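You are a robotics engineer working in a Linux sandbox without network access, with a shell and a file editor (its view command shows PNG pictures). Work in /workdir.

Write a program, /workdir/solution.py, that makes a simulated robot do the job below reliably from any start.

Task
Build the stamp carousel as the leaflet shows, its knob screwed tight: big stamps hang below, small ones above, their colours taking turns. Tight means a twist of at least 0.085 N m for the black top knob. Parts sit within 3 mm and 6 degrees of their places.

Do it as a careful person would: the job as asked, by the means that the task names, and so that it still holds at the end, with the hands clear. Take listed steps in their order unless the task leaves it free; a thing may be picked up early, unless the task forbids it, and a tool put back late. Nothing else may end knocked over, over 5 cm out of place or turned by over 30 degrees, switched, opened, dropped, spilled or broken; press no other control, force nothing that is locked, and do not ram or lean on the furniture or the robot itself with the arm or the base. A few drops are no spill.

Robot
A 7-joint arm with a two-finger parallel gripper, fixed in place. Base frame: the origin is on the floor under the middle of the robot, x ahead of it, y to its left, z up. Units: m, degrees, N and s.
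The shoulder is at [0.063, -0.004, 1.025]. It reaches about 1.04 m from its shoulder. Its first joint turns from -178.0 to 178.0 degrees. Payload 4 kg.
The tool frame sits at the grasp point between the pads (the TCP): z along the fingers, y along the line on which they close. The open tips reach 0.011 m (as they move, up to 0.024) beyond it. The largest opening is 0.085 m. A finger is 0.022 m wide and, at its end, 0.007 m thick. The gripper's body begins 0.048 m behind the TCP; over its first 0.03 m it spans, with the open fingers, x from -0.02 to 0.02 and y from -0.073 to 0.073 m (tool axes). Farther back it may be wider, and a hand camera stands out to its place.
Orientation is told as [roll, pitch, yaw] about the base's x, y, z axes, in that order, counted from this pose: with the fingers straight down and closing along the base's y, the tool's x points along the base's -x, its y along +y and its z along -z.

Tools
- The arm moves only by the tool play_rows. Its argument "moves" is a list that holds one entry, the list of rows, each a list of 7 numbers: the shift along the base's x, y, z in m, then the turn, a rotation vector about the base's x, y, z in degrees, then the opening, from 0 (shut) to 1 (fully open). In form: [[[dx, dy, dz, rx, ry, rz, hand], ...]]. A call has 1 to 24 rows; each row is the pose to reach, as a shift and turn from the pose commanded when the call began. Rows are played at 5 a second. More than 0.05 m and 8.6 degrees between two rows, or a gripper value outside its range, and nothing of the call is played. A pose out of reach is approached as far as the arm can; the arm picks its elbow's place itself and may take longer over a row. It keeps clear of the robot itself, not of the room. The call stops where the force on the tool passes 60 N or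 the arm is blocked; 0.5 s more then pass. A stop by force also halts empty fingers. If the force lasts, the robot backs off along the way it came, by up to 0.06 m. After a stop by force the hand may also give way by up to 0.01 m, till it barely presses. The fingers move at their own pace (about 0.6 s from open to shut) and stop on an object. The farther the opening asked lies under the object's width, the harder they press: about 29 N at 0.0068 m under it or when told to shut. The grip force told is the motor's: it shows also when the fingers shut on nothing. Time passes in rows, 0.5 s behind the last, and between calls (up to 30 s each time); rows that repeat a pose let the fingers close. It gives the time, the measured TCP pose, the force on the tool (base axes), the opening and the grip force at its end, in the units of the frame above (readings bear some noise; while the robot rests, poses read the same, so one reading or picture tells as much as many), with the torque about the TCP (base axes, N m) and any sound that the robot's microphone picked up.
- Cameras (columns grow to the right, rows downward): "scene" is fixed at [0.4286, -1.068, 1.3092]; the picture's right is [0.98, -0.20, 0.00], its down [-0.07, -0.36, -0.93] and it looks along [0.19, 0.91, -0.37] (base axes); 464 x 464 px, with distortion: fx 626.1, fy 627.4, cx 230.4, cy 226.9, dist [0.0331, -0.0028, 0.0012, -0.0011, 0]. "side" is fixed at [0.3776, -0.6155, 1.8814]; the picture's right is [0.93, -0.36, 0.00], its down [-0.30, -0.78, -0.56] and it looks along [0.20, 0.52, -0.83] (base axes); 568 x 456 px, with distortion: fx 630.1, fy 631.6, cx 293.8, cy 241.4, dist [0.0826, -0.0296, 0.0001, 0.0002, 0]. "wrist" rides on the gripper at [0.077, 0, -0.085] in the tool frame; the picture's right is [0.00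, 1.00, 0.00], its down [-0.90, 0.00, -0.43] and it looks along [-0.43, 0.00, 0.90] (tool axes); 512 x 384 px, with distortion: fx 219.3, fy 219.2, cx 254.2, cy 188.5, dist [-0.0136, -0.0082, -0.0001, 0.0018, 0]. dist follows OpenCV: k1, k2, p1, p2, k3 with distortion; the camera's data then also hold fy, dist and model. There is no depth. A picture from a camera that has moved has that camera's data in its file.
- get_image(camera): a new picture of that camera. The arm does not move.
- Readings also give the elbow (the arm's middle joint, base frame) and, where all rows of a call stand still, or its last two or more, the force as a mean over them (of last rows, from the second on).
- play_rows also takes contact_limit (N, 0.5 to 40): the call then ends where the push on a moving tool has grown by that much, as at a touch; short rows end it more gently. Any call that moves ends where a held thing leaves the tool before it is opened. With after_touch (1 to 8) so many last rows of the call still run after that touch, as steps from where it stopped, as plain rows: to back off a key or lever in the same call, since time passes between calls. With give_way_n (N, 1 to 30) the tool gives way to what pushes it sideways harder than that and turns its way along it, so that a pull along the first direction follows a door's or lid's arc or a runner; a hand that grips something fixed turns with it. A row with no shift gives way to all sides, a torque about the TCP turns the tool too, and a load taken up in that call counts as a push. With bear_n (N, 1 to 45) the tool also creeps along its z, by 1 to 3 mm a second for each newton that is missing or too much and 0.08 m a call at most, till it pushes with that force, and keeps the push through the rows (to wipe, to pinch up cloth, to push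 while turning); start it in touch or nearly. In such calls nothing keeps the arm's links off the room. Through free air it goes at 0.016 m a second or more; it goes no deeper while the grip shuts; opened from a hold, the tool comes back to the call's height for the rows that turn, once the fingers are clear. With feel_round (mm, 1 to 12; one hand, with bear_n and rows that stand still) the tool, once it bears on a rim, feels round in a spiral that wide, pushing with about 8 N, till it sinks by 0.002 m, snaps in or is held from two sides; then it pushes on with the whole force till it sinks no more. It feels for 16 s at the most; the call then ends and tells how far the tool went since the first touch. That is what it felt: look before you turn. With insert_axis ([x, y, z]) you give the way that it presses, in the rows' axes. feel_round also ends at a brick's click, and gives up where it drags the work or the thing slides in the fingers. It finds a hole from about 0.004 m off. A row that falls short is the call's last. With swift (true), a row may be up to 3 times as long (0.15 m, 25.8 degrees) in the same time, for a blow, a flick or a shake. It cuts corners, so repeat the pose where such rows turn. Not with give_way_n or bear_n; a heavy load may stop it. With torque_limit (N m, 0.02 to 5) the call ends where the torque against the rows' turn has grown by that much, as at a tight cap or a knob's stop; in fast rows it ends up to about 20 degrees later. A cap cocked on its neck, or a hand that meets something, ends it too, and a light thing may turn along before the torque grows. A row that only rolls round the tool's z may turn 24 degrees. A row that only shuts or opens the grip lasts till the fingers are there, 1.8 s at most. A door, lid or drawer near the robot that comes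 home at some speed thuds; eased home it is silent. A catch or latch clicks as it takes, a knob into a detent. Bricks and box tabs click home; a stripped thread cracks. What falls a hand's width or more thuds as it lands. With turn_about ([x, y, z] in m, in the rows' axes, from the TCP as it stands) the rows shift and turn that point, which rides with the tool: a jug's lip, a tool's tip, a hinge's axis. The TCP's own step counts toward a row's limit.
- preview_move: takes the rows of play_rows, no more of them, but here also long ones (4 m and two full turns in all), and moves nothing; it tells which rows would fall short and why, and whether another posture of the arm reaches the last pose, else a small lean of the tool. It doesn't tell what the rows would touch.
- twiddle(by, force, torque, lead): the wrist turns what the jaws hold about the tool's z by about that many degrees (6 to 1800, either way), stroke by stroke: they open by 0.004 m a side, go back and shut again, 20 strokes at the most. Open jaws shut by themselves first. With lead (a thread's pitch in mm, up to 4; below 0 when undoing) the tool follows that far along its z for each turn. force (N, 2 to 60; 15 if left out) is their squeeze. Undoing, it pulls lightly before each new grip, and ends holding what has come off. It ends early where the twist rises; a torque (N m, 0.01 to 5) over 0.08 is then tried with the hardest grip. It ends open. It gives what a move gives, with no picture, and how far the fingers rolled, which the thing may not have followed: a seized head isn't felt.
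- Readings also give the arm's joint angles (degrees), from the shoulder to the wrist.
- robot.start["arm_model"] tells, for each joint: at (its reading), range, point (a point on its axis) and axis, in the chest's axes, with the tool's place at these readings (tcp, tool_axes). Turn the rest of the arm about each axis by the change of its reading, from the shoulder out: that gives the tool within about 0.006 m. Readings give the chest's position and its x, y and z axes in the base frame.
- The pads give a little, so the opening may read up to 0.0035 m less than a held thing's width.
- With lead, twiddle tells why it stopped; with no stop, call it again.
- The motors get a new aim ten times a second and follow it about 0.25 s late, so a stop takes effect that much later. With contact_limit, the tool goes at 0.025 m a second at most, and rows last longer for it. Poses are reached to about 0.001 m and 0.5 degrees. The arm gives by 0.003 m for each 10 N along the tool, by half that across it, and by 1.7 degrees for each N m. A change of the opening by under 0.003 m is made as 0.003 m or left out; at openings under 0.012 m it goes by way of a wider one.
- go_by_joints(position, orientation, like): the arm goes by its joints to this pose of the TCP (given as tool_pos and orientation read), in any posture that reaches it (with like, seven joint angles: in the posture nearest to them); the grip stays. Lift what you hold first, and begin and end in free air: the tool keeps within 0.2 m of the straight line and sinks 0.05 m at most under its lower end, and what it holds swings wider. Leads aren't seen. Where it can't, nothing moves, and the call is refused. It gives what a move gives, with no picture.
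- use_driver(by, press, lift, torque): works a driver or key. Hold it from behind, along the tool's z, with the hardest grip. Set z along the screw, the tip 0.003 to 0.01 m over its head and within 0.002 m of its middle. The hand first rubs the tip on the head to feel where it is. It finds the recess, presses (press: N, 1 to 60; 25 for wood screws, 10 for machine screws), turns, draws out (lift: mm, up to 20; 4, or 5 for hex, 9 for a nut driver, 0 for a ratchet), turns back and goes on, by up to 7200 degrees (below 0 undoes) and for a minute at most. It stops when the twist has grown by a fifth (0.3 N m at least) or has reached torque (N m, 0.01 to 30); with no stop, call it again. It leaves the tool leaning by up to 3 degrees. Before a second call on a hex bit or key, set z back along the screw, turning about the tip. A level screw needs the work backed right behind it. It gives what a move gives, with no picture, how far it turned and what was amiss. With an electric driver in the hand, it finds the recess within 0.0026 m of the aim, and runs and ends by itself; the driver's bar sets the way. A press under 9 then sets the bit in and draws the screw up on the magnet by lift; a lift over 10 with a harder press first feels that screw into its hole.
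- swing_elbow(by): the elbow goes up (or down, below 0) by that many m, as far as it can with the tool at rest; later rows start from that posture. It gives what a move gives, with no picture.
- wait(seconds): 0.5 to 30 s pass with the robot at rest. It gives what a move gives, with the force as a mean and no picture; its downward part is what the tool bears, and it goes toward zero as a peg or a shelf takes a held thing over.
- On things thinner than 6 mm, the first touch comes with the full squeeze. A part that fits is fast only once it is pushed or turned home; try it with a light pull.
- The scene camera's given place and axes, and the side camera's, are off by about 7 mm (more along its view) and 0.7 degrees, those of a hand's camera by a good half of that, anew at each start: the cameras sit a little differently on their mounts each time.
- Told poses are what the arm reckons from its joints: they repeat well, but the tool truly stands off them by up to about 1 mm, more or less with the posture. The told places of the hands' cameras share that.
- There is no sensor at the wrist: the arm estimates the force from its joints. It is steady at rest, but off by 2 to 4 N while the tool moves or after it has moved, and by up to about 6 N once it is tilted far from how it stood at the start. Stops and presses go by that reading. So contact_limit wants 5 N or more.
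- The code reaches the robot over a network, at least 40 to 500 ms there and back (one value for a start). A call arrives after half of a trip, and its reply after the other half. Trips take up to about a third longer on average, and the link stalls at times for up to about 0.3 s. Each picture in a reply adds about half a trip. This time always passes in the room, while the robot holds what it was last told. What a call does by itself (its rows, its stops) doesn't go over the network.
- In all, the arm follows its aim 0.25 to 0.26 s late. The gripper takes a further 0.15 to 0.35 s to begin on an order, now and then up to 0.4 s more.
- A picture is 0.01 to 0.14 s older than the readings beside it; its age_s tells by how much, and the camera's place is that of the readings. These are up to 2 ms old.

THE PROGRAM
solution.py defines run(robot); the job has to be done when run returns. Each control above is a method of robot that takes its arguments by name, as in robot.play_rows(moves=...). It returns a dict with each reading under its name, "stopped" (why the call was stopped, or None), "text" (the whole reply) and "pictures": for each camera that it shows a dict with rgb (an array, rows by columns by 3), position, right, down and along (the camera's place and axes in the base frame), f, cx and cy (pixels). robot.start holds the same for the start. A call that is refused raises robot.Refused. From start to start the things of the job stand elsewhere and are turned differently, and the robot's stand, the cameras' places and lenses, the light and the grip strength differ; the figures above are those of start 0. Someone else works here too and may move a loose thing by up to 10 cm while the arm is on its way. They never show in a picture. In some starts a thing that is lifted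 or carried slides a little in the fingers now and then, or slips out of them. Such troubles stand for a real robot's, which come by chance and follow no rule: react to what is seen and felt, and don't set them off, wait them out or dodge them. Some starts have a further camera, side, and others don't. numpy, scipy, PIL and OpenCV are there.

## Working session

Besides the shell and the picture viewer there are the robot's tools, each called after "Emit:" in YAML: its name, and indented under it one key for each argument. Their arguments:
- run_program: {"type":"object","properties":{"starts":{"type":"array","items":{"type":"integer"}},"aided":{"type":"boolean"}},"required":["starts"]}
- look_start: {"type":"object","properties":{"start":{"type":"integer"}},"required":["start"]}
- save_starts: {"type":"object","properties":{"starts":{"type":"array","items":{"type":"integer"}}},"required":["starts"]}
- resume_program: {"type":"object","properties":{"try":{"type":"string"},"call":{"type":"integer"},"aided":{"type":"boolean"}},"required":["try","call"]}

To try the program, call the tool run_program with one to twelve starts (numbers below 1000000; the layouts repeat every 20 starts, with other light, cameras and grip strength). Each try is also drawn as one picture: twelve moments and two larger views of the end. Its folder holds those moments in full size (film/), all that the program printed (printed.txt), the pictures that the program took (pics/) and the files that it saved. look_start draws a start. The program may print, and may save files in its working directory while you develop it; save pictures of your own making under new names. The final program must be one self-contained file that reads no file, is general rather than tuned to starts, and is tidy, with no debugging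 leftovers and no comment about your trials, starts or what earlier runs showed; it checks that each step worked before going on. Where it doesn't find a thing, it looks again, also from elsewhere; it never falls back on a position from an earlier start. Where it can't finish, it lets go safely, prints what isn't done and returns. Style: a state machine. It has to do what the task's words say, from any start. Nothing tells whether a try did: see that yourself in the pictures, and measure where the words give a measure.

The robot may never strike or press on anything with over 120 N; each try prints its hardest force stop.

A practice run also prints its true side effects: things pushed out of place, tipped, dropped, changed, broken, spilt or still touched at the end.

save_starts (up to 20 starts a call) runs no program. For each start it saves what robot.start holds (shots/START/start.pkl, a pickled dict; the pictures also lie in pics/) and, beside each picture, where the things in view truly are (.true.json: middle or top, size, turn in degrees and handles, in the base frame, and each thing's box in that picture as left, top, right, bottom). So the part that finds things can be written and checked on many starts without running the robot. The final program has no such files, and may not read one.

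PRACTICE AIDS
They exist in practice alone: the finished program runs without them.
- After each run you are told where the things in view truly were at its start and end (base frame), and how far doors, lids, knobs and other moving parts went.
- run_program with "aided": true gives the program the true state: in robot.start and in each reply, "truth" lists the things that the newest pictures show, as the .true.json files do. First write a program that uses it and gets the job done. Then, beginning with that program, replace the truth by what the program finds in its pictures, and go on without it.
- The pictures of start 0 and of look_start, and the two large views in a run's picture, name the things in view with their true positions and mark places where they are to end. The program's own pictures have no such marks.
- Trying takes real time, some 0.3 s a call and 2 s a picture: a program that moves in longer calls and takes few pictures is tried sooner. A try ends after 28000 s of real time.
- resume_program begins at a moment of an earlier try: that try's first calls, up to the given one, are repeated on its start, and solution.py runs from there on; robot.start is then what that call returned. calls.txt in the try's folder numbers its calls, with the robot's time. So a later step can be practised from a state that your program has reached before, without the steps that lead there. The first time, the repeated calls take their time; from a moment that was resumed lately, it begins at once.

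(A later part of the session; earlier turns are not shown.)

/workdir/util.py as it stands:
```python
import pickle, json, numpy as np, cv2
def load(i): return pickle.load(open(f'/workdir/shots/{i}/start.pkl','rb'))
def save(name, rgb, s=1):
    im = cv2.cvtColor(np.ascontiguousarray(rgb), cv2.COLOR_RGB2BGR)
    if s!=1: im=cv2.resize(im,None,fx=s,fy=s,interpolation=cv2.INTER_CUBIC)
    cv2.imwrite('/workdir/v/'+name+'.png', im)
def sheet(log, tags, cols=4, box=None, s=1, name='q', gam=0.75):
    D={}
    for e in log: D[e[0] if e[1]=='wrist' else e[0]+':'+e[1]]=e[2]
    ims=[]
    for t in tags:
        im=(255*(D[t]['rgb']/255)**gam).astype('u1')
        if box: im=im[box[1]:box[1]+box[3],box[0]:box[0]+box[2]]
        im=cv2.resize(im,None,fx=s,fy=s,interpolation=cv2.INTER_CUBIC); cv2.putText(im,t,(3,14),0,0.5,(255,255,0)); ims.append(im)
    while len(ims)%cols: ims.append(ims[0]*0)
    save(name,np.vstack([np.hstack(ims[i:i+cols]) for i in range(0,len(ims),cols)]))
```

Emit:
resume_program:
  try: "007_start0"
  call: 395
  aided: true

```text
start 0: the program ran to its end; ended at 472 s after 16 calls; force stops 2, the hardest at 73 N; side effects: none; picture: runs/008_start0/film.png
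truly, at the start (base frame, m): carousel foot middle [0.722, 0.023, 0.841], turned -89.0 degrees; steel sleeve middle [0.57, 0.081, 0.772], turned -89.0 degrees; white washer middle [0.623, 0.082, 0.754], turned -89.0 degrees; big stamp wheel middle [0.734, 0.198, 0.756], turned -89.0 degrees; big red stamp middle [0.622, 0.148, 0.773], turned -89.0 degrees; big blue stamp middle [0.564, 0.147, 0.773], turned -89.0 degrees; big red stamp middle [0.62, 0.21, 0.773], turned -89.0 degrees; big blue stamp middle [0.562, 0.209, 0.773], turned -89.0 degrees; big red stamp middle [0.56, 0.271, 0.773], turned -89.0 degrees; big blue stamp middle [0.618, 0.272, 0.773], turned -89.0 degrees; steel sleeve middle [0.573, -0.043, 0.772], turned -89.0 degrees; white washer middle [0.626, -0.041, 0.754], turned -89.0 degrees; small stamp wheel middle [0.751, -0.141, 0.756], turned -89.0 degrees; small green stamp middle [0.628, -0.107, 0.768], turned -89.0 degrees; small yellow stamp middle [0.57, -0.109, 0.768], turned -89.0 degrees; small green stamp middle [0.63, -0.169, 0.768], turned -89.0 degrees
truly, at the end (base frame, m): carousel foot middle [0.722, 0.023, 0.841], turned -89.0 degrees; steel sleeve middle [0.723, 0.023, 0.788], turned -88.0 degrees; big stamp wheel middle [0.722, 0.023, 0.831], turned -80.0 degrees; big red stamp middle [0.713, 0.078, 0.81], turned 160.0 degrees; big blue stamp middle [0.668, 0.043, 0.81], turned -142.0 degrees; big red stamp middle [0.776, 0.003, 0.81], turned 39.0 degrees; big blue stamp middle [0.766, 0.059, 0.81], turned 100.0 degrees; big red stamp middle [0.678, -0.014, 0.81], turned -81.0 degrees; big blue stamp middle [0.732, -0.033, 0.81], turned -20.0 degrees; steel sleeve middle [0.722, 0.023, 0.871], turned -79.0 degrees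; small stamp wheel middle [0.723, 0.023, 0.914], turned -14.0 degrees; small green stamp middle [0.628, -0.107, 0.768], turned -89.0 degrees; small yellow stamp middle [0.894, 0.089, 0.744], turned -169.0 degrees; small green stamp middle [0.63, -0.169, 0.768], turned -89.0 degrees; small yellow stamp middle [0.572, -0.171, 0.768], turned -89.0 degrees; small green stamp middle [0.573, -0.233, 0.768], turned -89.0 degrees
.0, 'finger_force': 23.6, 'joint angles': [-2.4, 56.6, -17.4, 32.5, 14.6, 91.8, -6.9], 'elbow': [0.41, -0.0201, 1.258], 'chest position': [0.0, -0.0001, 1.0249], 'chest axes': [[1.0, 0.0, 0.0], [0.0, 1.0, 0.0], [0.0, 0.0, 1.0]], 'stops so far': '2, the hardest at 73 N', 'fingers rolled': 0.0, 'strokes': 0}
[('carousel foot', [0.722, 0.023, 0.841], -89.0, 0), ('big stamp wheel', [0.722, 0.023, 0.831], -80.0, 0), ('small stamp wheel', [0.723, 0.023, 0.914], -14.0, 0)]
: [[1.0, 0.0, 0.0], [0.0, 1.0, 0.0], [0.0, 0.0, 1.0]]
stops so far: 2, the hardest at 73 N
fingers rolled: 0.0
strokes: 0
stopped: the jaws are shut, and hold nothing
tw t 468.1 G [0.7223 0.0231 0.9448] err [0.1 0.1 0. ] F [-1.3, 0.0, 0.1] w 0.0 23.5 [-2.4, 56.6, -17.4, 32.5, 14.6, 91.8, -6.9] []
{'stopped': 'the jaws are shut, and hold nothing', 'time_s': 468.1, 'tool_pos': [0.7222, 0.0231, 0.9608], 'orientation': [0.1, 0.2, 180.0], 'force': [-1.3, 0.0, 0.1], 'mean force': [-1.25, 0.04, 0.1], 'torque': [0.01, -0.2, 0.0], 'grip_width': 0.0, 'finger_force': 23.5, 'joint angles': [-2.4, 56.6, -17.4, 32.5, 14.6, 91.8, -6.9], 'elbow': [0.41, -0.0201, 1.258], 'chest position': [0.0, -0.0001, 1.0249], 'chest axes': [[1.0, 0.0, 0.0], [0.0, 1.0, 0.0], [0.0, 0.0, 1.0]], 'stops so far': '2, the hardest at 73 N', 'fingers rolled': 0.0, 'strokes': 0}
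[('carousel foot', [0.722, 0.023, 0.841], -89.0, 0), ('big stamp wheel', [0.722, 0.023, 0.831], -80.0, 0), ('small stamp wheel', [0.723, 0.023, 0.914], -14.0, 0)]
: [[1.0, 0.0, 0.0], [0.0, 1.0, 0.0], [0.0, 0.0, 1.0]]
stops so far: 2, the hardest at 73 N
fingers rolled: 0.0
strokes: 0
stopped: the jaws are shut, and hold nothing
tw t 470.9 G [0.7223 0.0231 0.9448] err [0.1 0.1 0. ] F [-1.3, 0.1, 0.2] w 0.0 23.4 [-2.4, 56.6, -17.4, 32.5, 14.6, 91.8, -6.9] []
{'stopped': 'the jaws are shut, and hold nothing', 'time_s': 470.9, 'tool_pos': [0.7222, 0.0231, 0.9608], 'orientation': [0.1, 0.2, 180.0], 'force': [-1.3, 0.1, 0.2], 'mean force': [-1.27, 0.04, 0.1], 'torque': [0.01, -0.2, 0.01], 'grip_width': 0.0, 'finger_force': 23.4, 'joint angles': [-2.4, 56.6, -17.4, 32.5, 14.6, 91.8, -6.9], 'elbow': [0.41, -0.0201, 1.258], 'chest position': [0.0, -0.0001, 1.0249], 'chest axes': [[1.0, 0.0, 0.0], [0.0, 1.0, 0.0], [0.0, 0.0, 1.0]], 'stops so far': '2, the hardest at 73 N', 'fingers rolled': 0.0, 'strokes': 0}
[('carousel foot', [0.722, 0.023, 0.841], -89.0, 0), ('big stamp wheel', [0.722, 0.023, 0.831], -80.0, 0), ('small stamp wheel', [0.723, 0.023, 0.914], -14.0, 0)]
```

```bash
cd /workdir; grep -v "^{" runs/008_start0/printed.txt | cut -c1-200 | head -16; tail -18 runs/008_start0/calls.txt | head -6; python3 -c "
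from util import *
L=pickle.load(open('runs/008_start0/log.pkl','rb'))
sheet(L,['down','tw0'],2,None,1.2)"
```

```text
over t 457.5 G [0.7219 0.0229 0.9555] err [-0.2  0.2  0.5] F [-0.2, 0.2, -1.2] w 0.0 23.4 [-2.3, 56.5, -17.5, 30.9, 14.5, 93.4, -6.6] []
   STOP stopped in row 8: the force on the tool changed by as much as was asked; the commanded pose now lies on the row's line, as far along as the tool got [0.0001 0.0003 0.0098]
down t 459.8 G [0.7222 0.023  0.9448] err [0. 0. 0.] F [-1.5, -0.1, 0.8] w 0.0 23.9 [-2.4, 56.7, -17.4, 32.5, 14.6, 91.9, -6.8] []
[('carousel foot', [0.722, 0.023, 0.841], -89.0, 0), ('big stamp wheel', [0.722, 0.023, 0.831], -80.0, 0), ('small stamp wheel', [0.723, 0.023, 0.914], -14.0, 0)]
: [[1.0, 0.0, 0.0], [0.0, 1.0, 0.0], [0.0, 0.0, 1.0]]
stops so far: 2, the hardest at 73 N
fingers rolled: 0.0
strokes: 0
stopped: the jaws are shut, and hold nothing
tw t 462.6 G [0.7223 0.0231 0.9448] err [0.1 0.1 0. ] F [-1.2, 0.0, 0.0] w 0.0 23.3 [-2.4, 56.6, -17.4, 32.5, 14.6, 91.8, -6.9] []
[('carousel foot', [0.722, 0.023, 0.841], -89.0, 0), ('big stamp wheel', [0.722, 0.023, 0.831], -80.0, 0), ('small stamp wheel', [0.723, 0.023, 0.914], -14.0, 0)]
: [[1.0, 0.0, 0.0], [0.0, 1.0, 0.0], [0.0, 0.0, 1.0]]
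stops so far: 2, the hardest at 73 N
fingers rolled: 0.0
strokes: 0
stopped: the jaws are shut, and hold nothing
394 455.7 s play_rows
395 455.9 s get_image
396 457.5 s play_rows
397 459.8 s play_rows
398 460.0 s get_image
399 460.3 s get_image
```

View /workdir/runs/008_start0/film.png

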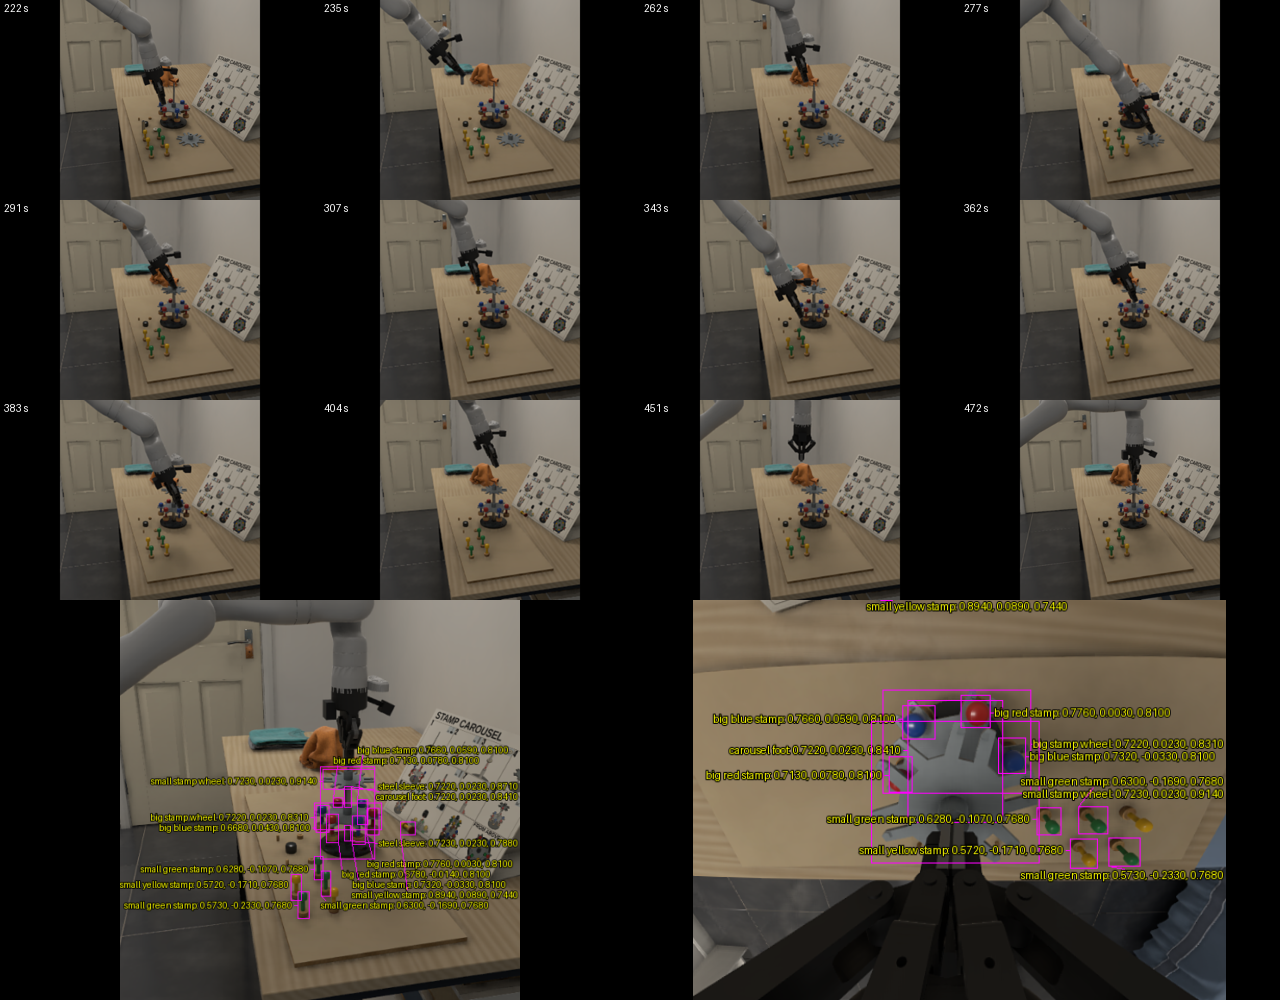

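View /workdir/v/q.png

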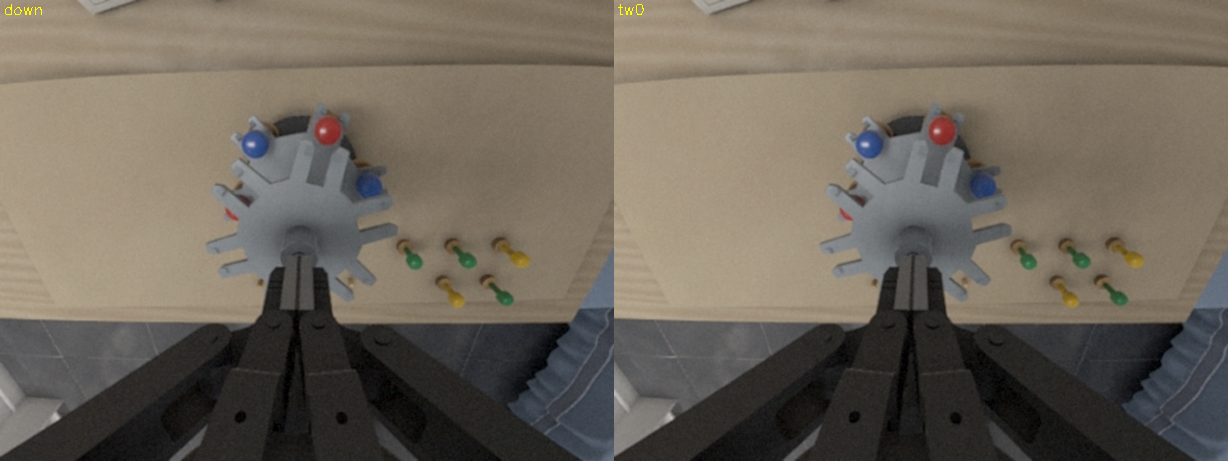

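```bash
cd /workdir; ls; cat lib0.py; cat exp3.py
```

```text
cal0.py
exp1.py
exp2.py
exp3.py
exp4.py
exp5.py
exp6.py
lib0.py
m0.npy
pics
runs
shots
solution.py
start0
t.py
util.py
v
import numpy as np, pickle, cv2
from scipy.spatial.transform import Rotation as Rot
R0 = np.diag([-1.0, 1.0, -1.0])
def rot_of(o): return Rot.from_euler('xyz', o, degrees=True).as_matrix() @ R0
def ori_of(R): return Rot.from_matrix(R @ R0).as_euler('xyz', degrees=True).tolist()
def Rz(a): return Rot.from_euler('z', a, degrees=True).as_matrix()
def Ry(a): return Rot.from_euler('y', a, degrees=True).as_matrix()
def hand(heading, tilt):
    """fingers lean by tilt toward heading; camera on the upper/far side"""
    return Rz(heading) @ Ry(-tilt) @ Rz(180) @ R0
class Arm:
    def __init__(s, robot):
        s.r = robot; s.last = robot.start; s.grip = 1.0; s.log=[]
    @property
    def p(s): return np.array(s.last['tool_pos'])
    @property
    def R(s): return rot_of(s.last['orientation'])
    def move(s, p, R=None, grip=None, step=0.04, hold=0, **kw):
        if grip is not None: s.grip = grip
        R = s.R if R is None else R
        for _ in range(4):
            d = np.asarray(p) - s.p; w = Rot.from_matrix(R @ s.R.T).as_rotvec(degrees=True)
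            n = int(max(1, np.ceil(np.linalg.norm(d)/step), np.ceil(np.linalg.norm(w)/8)))
            m = min(n, 24-hold)
            rows = [[*(d*k/n), *(w*k/n), s.grip] for k in range(1, m+1)]
            rows += [rows[-1]]*hold
            s.last = s.r.play_rows(moves=[[[float(x) for x in r] for r in rows]], **kw)
            if m == n or s.last['stopped']: break
        if s.last['stopped']: print('STOP', s.last['stopped'])
        return s.last
    def joints(s, p, R, like):
        s.last = s.r.go_by_joints(position=[float(x) for x in p], orientation=ori_of(R), like=like)
        return s.last
    def look(s, cam='wrist', tag=''):
        r = s.r.get_image(camera=cam)
        s.log.append((tag, cam, r["pictures"][cam], {k:v for k,v in s.last.items() if k not in ("pictures","text")}, r.get("truth")))
        return r
    def dump(s): pickle.dump(s.log, open('log.pkl','wb'))
class Arm2(Arm):
    def __init__(s, robot):
        super().__init__(robot); s.cp=s.p; s.cR=s.R
    def joints(s,p,R,like):
        super().joints(p,R,like); s.cp=np.array(p,float); s.cR=R
    def path(s, poses, step=0.04, hold=0, grip=None, **kw):
        if grip is not None: s.grip=grip/0.085
        seq=[]; p0,R0_=s.cp,s.cR
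        for p,R in poses:
            p=np.array(p,float); w=Rot.from_matrix(R@R0_.T).as_rotvec(degrees=True)
            n=int(max(1,np.ceil(np.linalg.norm(p-p0)/step),np.ceil(np.linalg.norm(w)/8)))
            seq+=[(p0+(p-p0)*k/n, Rot.from_rotvec(w*k/n,degrees=True).as_matrix()@R0_) for k in range(1,n+1)]
            p0,R0_=p,R
        seq+=[seq[-1]]*hold
        while seq:
            part,seq=seq[:20],seq[20:]
            rows=[[*map(float,p-s.cp),*map(float,Rot.from_matrix(R@s.cR.T).as_rotvec(degrees=True)),s.grip] for p,R in part]
            s.last=s.r.play_rows(moves=[rows],**kw)
            s.cp,s.cR=part[-1]
            if s.last['stopped'] or np.linalg.norm(s.p-s.cp)>0.004:
                print('   STOP',s.last['stopped'],(s.p-s.cp).round(4)); s.cp,s.cR=s.p,s.R; break
        return s.last
    def go(s,G,R,g,**kw): return s.path([(np.array(G)-R@g,R)],**kw)
    def say(s,tag,g=np.zeros(3)):
        r=s.last; print(tag,'t',r['time_s'],'G',(s.p+s.R@g).round(4),'err',((s.p-s.cp)*1000).round(1),'F',r['force'],'w',r['grip_width'],r['finger_force'],r['joint angles'],[ (k,v) for k,v in r.items() if 'sound' in k or 'hear' in k])
def truth(a,name,near):
    c=[t for t in a.last['truth'] if name in t['name']]
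    return min(c,key=lambda t:np.linalg.norm(np.array(t['centre'][:2])-near[:2])) if c else None
def run(robot):
    a = Arm2(robot); Z=np.array([0,0,1.])
    a.path([([a.p[0], a.p[1], 1.08],a.R)])
    a.joints([0.55,0.02,1.05], hand(0,25), [0,10,0,100,0,50,0])
    for k in range(5): a.path([(a.cp,a.cR)]); a.say('still')
    rod=np.array([0.722,0.023,0]); 
    def pick(tag,G,R,g,w):
        G=np.array(G); a.go([*G[:2],0.88],R,g,grip=w+0.016); a.go(G+0.03*Z,R,g); a.look(tag=tag+'_pre')
        a.go(G,R,g,step=0.015); a.say(tag+' at',g); a.look(tag=tag+'_at')
        a.go(G,R,g,grip=0,hold=1); a.say(tag+' shut',g); a.look(tag=tag+'_shut')
        a.go(G+0.02*Z,R,g,step=0.01); a.go([*G[:2],0.88],R,g); a.say(tag+' up',g); a.look(tag=tag+'_up')
    def thread(tag,R,g,below,zend,w):
        G=a.cp+a.cR@g; top=0.937+below
        a.go([*G[:2],top+0.025],R,g); a.go(rod+[-0.04,0,top+0.015],R,g); a.look(tag=tag+'_near')
        a.go(rod+[0,0,top+0.005],R,g); a.say(tag+' over',g); a.look(tag=tag+'_over')
        a.go(rod+[0,0,zend+below-0.004],R,g,step=0.01,contact_limit=7); a.say(tag+' down',g); print(a.last['text']) if tag=='s1' else 0
        a.look(tag=tag+'_down'); a.look('scene',tag+'_down')
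        a.path([(a.cp,a.cR)],grip=w+0.012); a.say(tag+' open',g)
        a.path([(a.cp-0.06*R[:,2],R)],step=0.02); r=a.look(tag=tag+'_done'); r=a.look('scene',tag+'_done')
        print([ (t['name'],t['centre'],t['yaw'],t['tilt'],t['foot_top_z']) for t in r['truth'] if np.linalg.norm(np.array(t['centre'])[:2]-rod[:2])<0.08])
    g=np.array([0,0,0.012]); R=hand(0,52)
    pick('s1',[0.570,0.081,0.790],R,g,0.014); thread('s1',R,g,0.046,0.758,0.014)
    g=np.array([-0.003,0,0.016])
    pick('w1',[0.623,0.082,0.7545],hand(15,52),g,0.022); thread('w1',R,g,0.0015,0.814,0.022)
    g=np.array([0,0,0.016]); R=hand(0,30)
    a.go([0.64,0.198,0.9],R,g)
    pick('W1',[0.734,0.198,0.763],R,g,0.020); thread('W1',hand(-31,30) if 0 else R,g,0.019,0.817,0.020)
    a.go([0.60,0.02,0.90],R,g); a.look(tag='W1_front')
    a.dump()
```

```bash
cd /workdir; cat exp4.py; echo ------; cat exp5.py; echo ------; cat exp6.py; echo -----; cat cal0.py; echo ----; cat util.py; nproc; free -g; python -c "import cv2, scipy, numpy; print(cv2.__version__, scipy.__version__, numpy.__version__)"
```

```text
class Arm2(Arm):
    def __init__(s, robot):
        super().__init__(robot); s.cp=s.p; s.cR=s.R
    def joints(s,p,R,like):
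        super().joints(p,R,like); s.cp=np.array(p,float); s.cR=R
    def path(s, poses, step=0.04, hold=0, grip=None, **kw):
        if grip is not None: s.grip=grip/0.085
        seq=[]; p0,R0_=s.cp,s.cR
        for p,R in poses:
            p=np.array(p,float); w=Rot.from_matrix(R@R0_.T).as_rotvec(degrees=True)
            n=int(max(1,np.ceil(np.linalg.norm(p-p0)/step),np.ceil(np.linalg.norm(w)/8)))
            seq+=[(p0+(p-p0)*k/n, Rot.from_rotvec(w*k/n,degrees=True).as_matrix()@R0_) for k in range(1,n+1)]
            p0,R0_=p,R
        seq+=[seq[-1]]*hold
        while seq:
            part,seq=seq[:20],seq[20:]
            rows=[[*map(float,p-s.cp),*map(float,Rot.from_matrix(R@s.cR.T).as_rotvec(degrees=True)),s.grip] for p,R in part]
            s.last=s.r.play_rows(moves=[rows],**kw)
            s.cp,s.cR=part[-1]
            if s.last['stopped'] or np.linalg.norm(s.p-s.cp)>0.004:
                print('   STOP',s.last['stopped'],(s.p-s.cp).round(4)); s.cp,s.cR=s.p,s.R; break
        return s.last
    def go(s,G,R,g,**kw): return s.path([(np.array(G)-R@g,R)],**kw)
    def say(s,tag,g=np.zeros(3)):
        r=s.last; print(tag,'t',r['time_s'],'G',(s.p+s.R@g).round(4),'err',((s.p-s.cp)*1000).round(1),'F',r['force'],'w',r['grip_width'],r['finger_force'],r['joint angles'],[ (k,v) for k,v in r.items() if 'sound' in k or 'hear' in k])
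def truth(a,name,near):
    c=[t for t in a.last['truth'] if name in t['name']]
    return min(c,key=lambda t:np.linalg.norm(np.array(t['centre'][:2])-near[:2])) if c else None
def run(robot):
    a = Arm2(robot); Z=np.array([0,0,1.]); rod=np.array([0.722,0.023,0]); 
    def pick(tag,G,R,g,w):
        G=np.array(G); a.go([*G[:2],0.88],R,g,grip=w+0.016); a.go(G+0.03*Z,R,g); a.look(tag=tag+'_pre')
        a.go(G,R,g,step=0.015); a.say(tag+' at',g); a.look(tag=tag+'_at')
        a.go(G,R,g,grip=0,hold=1); a.say(tag+' shut',g); a.look(tag=tag+'_shut')
        a.go(G+0.02*Z,R,g,step=0.01); a.go([*G[:2],0.88],R,g); a.say(tag+' up',g); a.look(tag=tag+'_up')
    def thread(tag,R,g,below,zend,w):
        G=a.cp+a.cR@g; top=0.937+below
        a.go([*G[:2],top+0.025],R,g); a.go(rod+[-0.04,0,top+0.015],R,g); a.look(tag=tag+'_near')
        a.go(rod+[0,0,top+0.005],R,g); a.say(tag+' over',g); a.look(tag=tag+'_over')
        a.go(rod+[0,0,zend+below-0.004],R,g,step=0.01,contact_limit=7); a.say(tag+' down',g); print(a.last['text']) if tag=='s1' else 0
        a.look(tag=tag+'_down'); a.look('scene',tag+'_down')
        a.path([(a.cp,a.cR)],grip=w+0.012); a.say(tag+' open',g)
        a.path([(a.cp-0.06*R[:,2],R)],step=0.02); r=a.look(tag=tag+'_done'); r=a.look('scene',tag+'_done')
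        print([ (t['name'],t['centre'],t['yaw'],t['tilt'],t['foot_top_z']) for t in r['truth'] if np.linalg.norm(np.array(t['centre'])[:2]-rod[:2])<0.08])

    def u(d): return np.array([np.cos(np.radians(d)),np.sin(np.radians(d)),0])
    def report(r):
        for t in r['truth']:
            d=np.array(t['centre'])-rod
            if np.linalg.norm(d[:2])<0.08 and ('stamp' in t['name'] or 'foot' in t['name']): print('    ',t['name'],round(np.linalg.norm(d[:2])*1000,1),round(np.degrees(np.arctan2(d[1],d[0]))),t['yaw'],t['tilt'],t['foot_top_z'])
    def hang(tag,xy,gh,w,seat,zp,sink):
        R=hand(0,15); g=np.array([0,0,0.018])
        G=np.array([*xy,0.744+gh]); a.go([*xy,0.85],R,g,grip=w+0.016); a.look(tag=tag+'_pre')
        a.go(G,R,g,step=0.02); a.go(G,R,g,grip=0,hold=1); a.say(tag+' shut',g)
        z=zp+gh-sink
        a.go([*xy,max(0.875,z+0.01)],R,g); a.look(tag=tag+'_up')
        e=rod+u(151)*(seat+0.032)
        a.go(e+Z*max(0.875,z+0.01),R,g); a.go(e+Z*(z+0.007),R,g); a.look(tag=tag+'_entry')
        a.go(rod+u(151)*seat+Z*(z+0.007),R,g,step=0.005); a.say(tag+' in',g); a.look(tag=tag+'_in')
        a.path([(rod+u(d)*seat+Z*(z+0.007)-R@g,R) for d in np.arange(156,212,5)]); a.look(tag=tag+'_turned')
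        a.go(rod+u(211)*seat+Z*(z+0.001),R,g,step=0.003); a.say(tag+' low',g); a.look(tag=tag+'_low')
        a.path([(a.cp,a.cR)],grip=w+0.010)
        a.path([(a.cp-0.03*R[:,2],R)],step=0.015); a.look(tag=tag+'_done'); report(a.look('scene',tag+'_done'))
    for k,xy in enumerate([(0.564,0.147),(0.622,0.148),(0.562,0.209),(0.62,0.21),(0.618,0.272),(0.56,0.271)]):
        hang('B%d'%k,xy,0.050,0.020,0.058,0.823,0.039)
    a.dump()
------
class Arm2(Arm):
    def __init__(s, robot):
        super().__init__(robot); s.cp=s.p; s.cR=s.R
    def joints(s,p,R,like):
        super().joints(p,R,like); s.cp=np.array(p,float); s.cR=R
    def path(s, poses, step=0.04, hold=0, grip=None, **kw):
        if grip is not None: s.grip=grip/0.085
        seq=[]; p0,R0_=s.cp,s.cR
        for p,R in poses:
            p=np.array(p,float); w=Rot.from_matrix(R@R0_.T).as_rotvec(degrees=True)
            n=int(max(1,np.ceil(np.linalg.norm(p-p0)/step),np.ceil(np.linalg.norm(w)/8)))
            seq+=[(p0+(p-p0)*k/n, Rot.from_rotvec(w*k/n,degrees=True).as_matrix()@R0_) for k in range(1,n+1)]
            p0,R0_=p,R
        seq+=[seq[-1]]*hold
        while seq:
            part,seq=seq[:20],seq[20:]
            rows=[[*map(float,p-s.cp),*map(float,Rot.from_matrix(R@s.cR.T).as_rotvec(degrees=True)),s.grip] for p,R in part]
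            s.last=s.r.play_rows(moves=[rows],**kw)
            s.cp,s.cR=part[-1]
            if s.last['stopped'] or np.linalg.norm(s.p-s.cp)>0.004:
                print('   STOP',s.last['stopped'],(s.p-s.cp).round(4)); s.cp,s.cR=s.p,s.R; break
        return s.last
    def go(s,G,R,g,**kw): return s.path([(np.array(G)-R@g,R)],**kw)
    def say(s,tag,g=np.zeros(3)):
        r=s.last; print(tag,'t',r['time_s'],'G',(s.p+s.R@g).round(4),'err',((s.p-s.cp)*1000).round(1),'F',r['force'],'w',r['grip_width'],r['finger_force'],r['joint angles'],[ (k,v) for k,v in r.items() if 'sound' in k or 'hear' in k])
def truth(a,name,near):
    c=[t for t in a.last['truth'] if name in t['name']]
    return min(c,key=lambda t:np.linalg.norm(np.array(t['centre'][:2])-near[:2])) if c else None
def run(robot):
    a = Arm2(robot); Z=np.array([0,0,1.]); rod=np.array([0.722,0.023,0]); 
    def pick(tag,G,R,g,w):
        G=np.array(G); a.go([*G[:2],0.88],R,g,grip=w+0.016); a.go(G+0.03*Z,R,g); a.look(tag=tag+'_pre')
        a.go(G,R,g,step=0.015); a.say(tag+' at',g); a.look(tag=tag+'_at')
        a.go(G,R,g,grip=0,hold=1); a.say(tag+' shut',g); a.look(tag=tag+'_shut')
        a.go(G+0.02*Z,R,g,step=0.01); a.go([*G[:2],0.88],R,g); a.say(tag+' up',g); a.look(tag=tag+'_up')
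    def thread(tag,R,g,below,zend,w):
        G=a.cp+a.cR@g; top=0.937+below
        a.go([*G[:2],top+0.025],R,g); a.go(rod+[-0.04,0,top+0.015],R,g); a.look(tag=tag+'_near')
        a.go(rod+[0,0,top+0.005],R,g); a.say(tag+' over',g); a.look(tag=tag+'_over')
        a.go(rod+[0,0,zend+below-0.004],R,g,step=0.01,contact_limit=7); a.say(tag+' down',g); print(a.last['text']) if tag=='s1' else 0
        a.look(tag=tag+'_down'); a.look('scene',tag+'_down')
        a.path([(a.cp,a.cR)],grip=w+0.012); a.say(tag+' open',g)
        a.path([(a.cp-0.06*R[:,2],R)],step=0.02); r=a.look(tag=tag+'_done'); r=a.look('scene',tag+'_done')
        print([ (t['name'],t['centre'],t['yaw'],t['tilt'],t['foot_top_z']) for t in r['truth'] if np.linalg.norm(np.array(t['centre'])[:2]-rod[:2])<0.08])

    def u(d): return np.array([np.cos(np.radians(d)),np.sin(np.radians(d)),0])
    def report(r):
        for t in r['truth']:
            d=np.array(t['centre'])-rod
            if np.linalg.norm(d[:2])<0.08 and ('stamp' in t['name'] or 'foot' in t['name']): print('    ',t['name'],round(np.linalg.norm(d[:2])*1000,1),round(np.degrees(np.arctan2(d[1],d[0]))),t['yaw'],t['tilt'],t['foot_top_z'])
    def hang(tag,xy,gh,w,seat,zp,sink):
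        R=hand(0,15); g=np.array([0,0,0.018])
        G=np.array([*xy,0.744+gh]); a.go([*xy,0.85],R,g,grip=w+0.016); a.look(tag=tag+'_pre')
        a.go(G,R,g,step=0.02); a.go(G,R,g,grip=0,hold=1); a.say(tag+' shut',g)
        z=zp+gh-sink
        a.go([*xy,max(0.875,z+0.01)],R,g); a.look(tag=tag+'_up')
        e=rod+u(151)*(seat+0.032)
        a.go(e+Z*max(0.875,z+0.01),R,g); a.go(e+Z*(z+0.007),R,g); a.look(tag=tag+'_entry')
        a.go(rod+u(151)*seat+Z*(z+0.007),R,g,step=0.005); a.say(tag+' in',g); a.look(tag=tag+'_in')
        a.path([(rod+u(d)*seat+Z*(z+0.007)-R@g,R) for d in np.arange(156,212,5)]); a.look(tag=tag+'_turned')
        a.go(rod+u(211)*seat+Z*(z+0.001),R,g,step=0.003); a.say(tag+' low',g); a.look(tag=tag+'_low')
        a.path([(a.cp,a.cR)],grip=w+0.010)
        a.path([(a.cp-0.03*R[:,2],R)],step=0.015); a.look(tag=tag+'_done'); report(a.look('scene',tag+'_done'))

    g=np.array([0,0,0.012]); R=hand(0,40)
    a.go([0.6,-0.02,0.89],R,g)
    pick('s2',[0.573,-0.043,0.790],R,g,0.014); thread('s2',R,g,0.046,0.843,0.014)
    g=np.array([0,0,0.019]); R=hand(0,15)
    a.go([0.6,-0.04,0.92],R,g)
    pick('w2',[0.626,-0.041,0.7545],R,g,0.022); thread('w2',R,g,0.0015,0.899,0.022)
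    g=np.array([0,0,0.016]); R=hand(0,30)
    a.go([0.68,-0.141,0.96],R,g,grip=0.04); a.go([0.74,-0.141,0.82],R,g); a.last=dict(a.last,truth=a.look('side')['truth'])
    t=truth(a,'small stamp wheel',rod); print(t)
    pick('W2',[*t['centre'][:2],0.763],R,g,0.020); thread('W2',hand(-89-t['yaw'],30),g,0.019,0.902,0.020)
    a.go([0.60,0.0,0.96],R,g)
    for k,xy in enumerate([(0.570,-0.109),(0.628,-0.107),(0.572,-0.171),(0.630,-0.169),(0.632,-0.231),(0.574,-0.233)]):
        hang('S%d'%k,xy,0.0425,0.016,0.040,0.906,0.0335)
    g=np.array([0,0,0.016]); R=hand(0,0)
    a.go([0.57,0.02,0.97],R,g); a.go([0.57,0.02,0.97],hand(80,0),g); R=hand(160,0); a.go([0.59,0.02,0.97],R,g); a.say('K turn',g)
    pick('K',[0.5918,0.0196,0.757],R,g,0.024)
    a.go([0.59,0.02,0.97],R,g); a.go([0.62,0.02,0.97],hand(80,0),g); R=hand(0,0); a.go([0.66,0.02,0.97],R,g); a.look(tag='K_near'); a.go(rod+Z*0.96,R,g); a.say('K over',g); a.look(tag='K_over')
    a.dump()
------
class Arm2(Arm):
    def __init__(s, robot):
        super().__init__(robot); s.cp=s.p; s.cR=s.R
    def joints(s,p,R,like):
        super().joints(p,R,like); s.cp=np.array(p,float); s.cR=R
    def path(s, poses, step=0.04, hold=0, grip=None, **kw):
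        if grip is not None: s.grip=grip/0.085
        seq=[]; p0,R0_=s.cp,s.cR
        for p,R in poses:
            p=np.array(p,float); w=Rot.from_matrix(R@R0_.T).as_rotvec(degrees=True)
            n=int(max(1,np.ceil(np.linalg.norm(p-p0)/step),np.ceil(np.linalg.norm(w)/8)))
            seq+=[(p0+(p-p0)*k/n, Rot.from_rotvec(w*k/n,degrees=True).as_matrix()@R0_) for k in range(1,n+1)]
            p0,R0_=p,R
        seq+=[seq[-1]]*hold
        while seq:
            part,seq=seq[:20],seq[20:]
            rows=[[*map(float,p-s.cp),*map(float,Rot.from_matrix(R@s.cR.T).as_rotvec(degrees=True)),s.grip] for p,R in part]
            s.last=s.r.play_rows(moves=[rows],**kw)
            s.cp,s.cR=part[-1]
            if s.last['stopped'] or np.linalg.norm(s.p-s.cp)>0.004:
                print('   STOP',s.last['stopped'],(s.p-s.cp).round(4)); s.cp,s.cR=s.p,s.R; break
        return s.last
    def go(s,G,R,g,**kw): return s.path([(np.array(G)-R@g,R)],**kw)
    def say(s,tag,g=np.zeros(3)):
        r=s.last; print(tag,'t',r['time_s'],'G',(s.p+s.R@g).round(4),'err',((s.p-s.cp)*1000).round(1),'F',r['force'],'w',r['grip_width'],r['finger_force'],r['joint angles'],[ (k,v) for k,v in r.items() if 'sound' in k or 'hear' in k])
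def truth(a,name,near):
    c=[t for t in a.last['truth'] if name in t['name']]
    return min(c,key=lambda t:np.linalg.norm(np.array(t['centre'][:2])-near[:2])) if c else None
def run(robot):
    a = Arm2(robot); Z=np.array([0,0,1.]); rod=np.array([0.722,0.0227,0]); a.grip=0
    g=np.array([0,0,0.016]); R=hand(0,0)
    def rep(tag):
        r=a.look('side',tag); a.look(tag=tag)
        print([ (t['name'],t['centre'],t['yaw'],t['tilt']) for t in r['truth'] if 'foot' in t['name'] or 'wheel' in t['name'] or 'knob' in t['name']])
    a.go(rod+Z*0.955,R,g); a.say('over',g)
    a.go(rod+Z*0.935,R,g,step=0.002,contact_limit=5); a.say('down',g); rep('down')
    for k in range(4):
        a.last=robot.twiddle(by=720,force=15,torque=0.12,lead=1.0); print(a.last['text'].split('chest axes')[-1]); a.say('tw',g); print({k:v for k,v in a.last.items() if k not in ('truth','text','pictures')}); rep('tw%d'%k)
    a.dump()
-----
from util import *
from lib0 import *
from scipy.optimize import least_squares
np.set_printoptions(precision=2,suppress=True,linewidth=200)
L=pickle.load(open('runs/004_start0/log.pkl','rb'))
D={t:p for t,c,p,r,tr in L}; RD={t:r for t,c,p,r,tr in L}
def pose(p,m):
    Rc=np.array([p['right'],p['down'],p['along']]).T
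    return p['position']+Rc@m[:3], Rc@Rot.from_rotvec(m[3:]).as_matrix()
def proj(p,X,m):
    c,Rc=pose(p,m); K=np.array([[p['f'],0,p['cx']],[0,p['fy'],p['cy']],[0,0,1]])
    return cv2.projectPoints((np.atleast_2d(X)-c)@Rc,np.zeros(3),np.zeros(3),K,p['dist'])[0][:,0]
def rect(p,m,o,ex,ey,xs,ys,gam=0.7):
    X=np.array(o)+xs[None,:,None]*np.array(ex)+ys[:,None,None]*np.array(ey)
    uv=proj(p,X.reshape(-1,3),m).reshape(len(ys),len(xs),2).astype('f4')
    return cv2.remap((255*(p['rgb']/255)**gam).astype('u1'),uv[...,0],uv[...,1],cv2.INTER_CUBIC)
if __name__=='__main__':
    W=np.array([[0.623,0.082,0.756],[0.626,-0.041,0.756]])
    obs=[]
    for t in ['c0','c1','c2','c3','c4','c5','c6','c7','c8','c9','knob','rodC','rodD']:
        p=D[t]; b=p['rgb'][...,2].astype('f4')
        for k in range(2):
            u=proj(p,W[k],np.zeros(6))[0]
            if not(25<u[0]<487 and 25<u[1]<359): continue
            x0,y0=int(u[0])-25,int(u[1])-25; w=b[y0:y0+50,x0:x0+50]
            mk=(w>(np.median(w)+np.percentile(w,99))/2).astype('u1')
            cs=cv2.findContours(mk,cv2.RETR_EXTERNAL,cv2.CHAIN_APPROX_NONE)[0]
            if not cs: continue
            c=max(cs,key=cv2.contourArea)
            if len(c)<20 or cv2.contourArea(c)<0.93*cv2.contourArea(cv2.convexHull(c)): continue
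            e=cv2.fitEllipse(c); obs.append((t,k,np.array(e[0])+[x0,y0]))
    def f(x): return np.concatenate([proj(D[t],W[k]+x[6+3*k:9+3*k],x[:6])[0]-uv for t,k,uv in obs]+[x[6:]/0.001])
    s=least_squares(f,np.zeros(12),loss='cauchy',x_scale=0.001)
    print(len(obs),s.x*1000, s.fun.reshape(-1,2).T)
    np.save('m0.npy',s.x[:6])
----
import pickle, json, numpy as np, cv2
def load(i): return pickle.load(open(f'/workdir/shots/{i}/start.pkl','rb'))
def save(name, rgb, s=1):
    im = cv2.cvtColor(np.ascontiguousarray(rgb), cv2.COLOR_RGB2BGR)
    if s!=1: im=cv2.resize(im,None,fx=s,fy=s,interpolation=cv2.INTER_CUBIC)
    cv2.imwrite('/workdir/v/'+name+'.png', im)
def sheet(log, tags, cols=4, box=None, s=1, name='q', gam=0.75):
    D={}
    for e in log: D[e[0] if e[1]=='wrist' else e[0]+':'+e[1]]=e[2]
    ims=[]
    for t in tags:
        im=(255*(D[t]['rgb']/255)**gam).astype('u1')
        if box: im=im[box[1]:box[1]+box[3],box[0]:box[0]+box[2]]
        im=cv2.resize(im,None,fx=s,fy=s,interpolation=cv2.INTER_CUBIC); cv2.putText(im,t,(3,14),0,0.5,(255,255,0)); ims.append(im)
    while len(ims)%cols: ims.append(ims[0]*0)
    save(name,np.vstack([np.hstack(ims[i:i+cols]) for i in range(0,len(ims),cols)]))
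2
               total        used        free      shared  buff/cache   available
Mem:               3           0           3           0           0           3
Swap:              0           0           0
4.12.0 1.16.1 2.3.5
```

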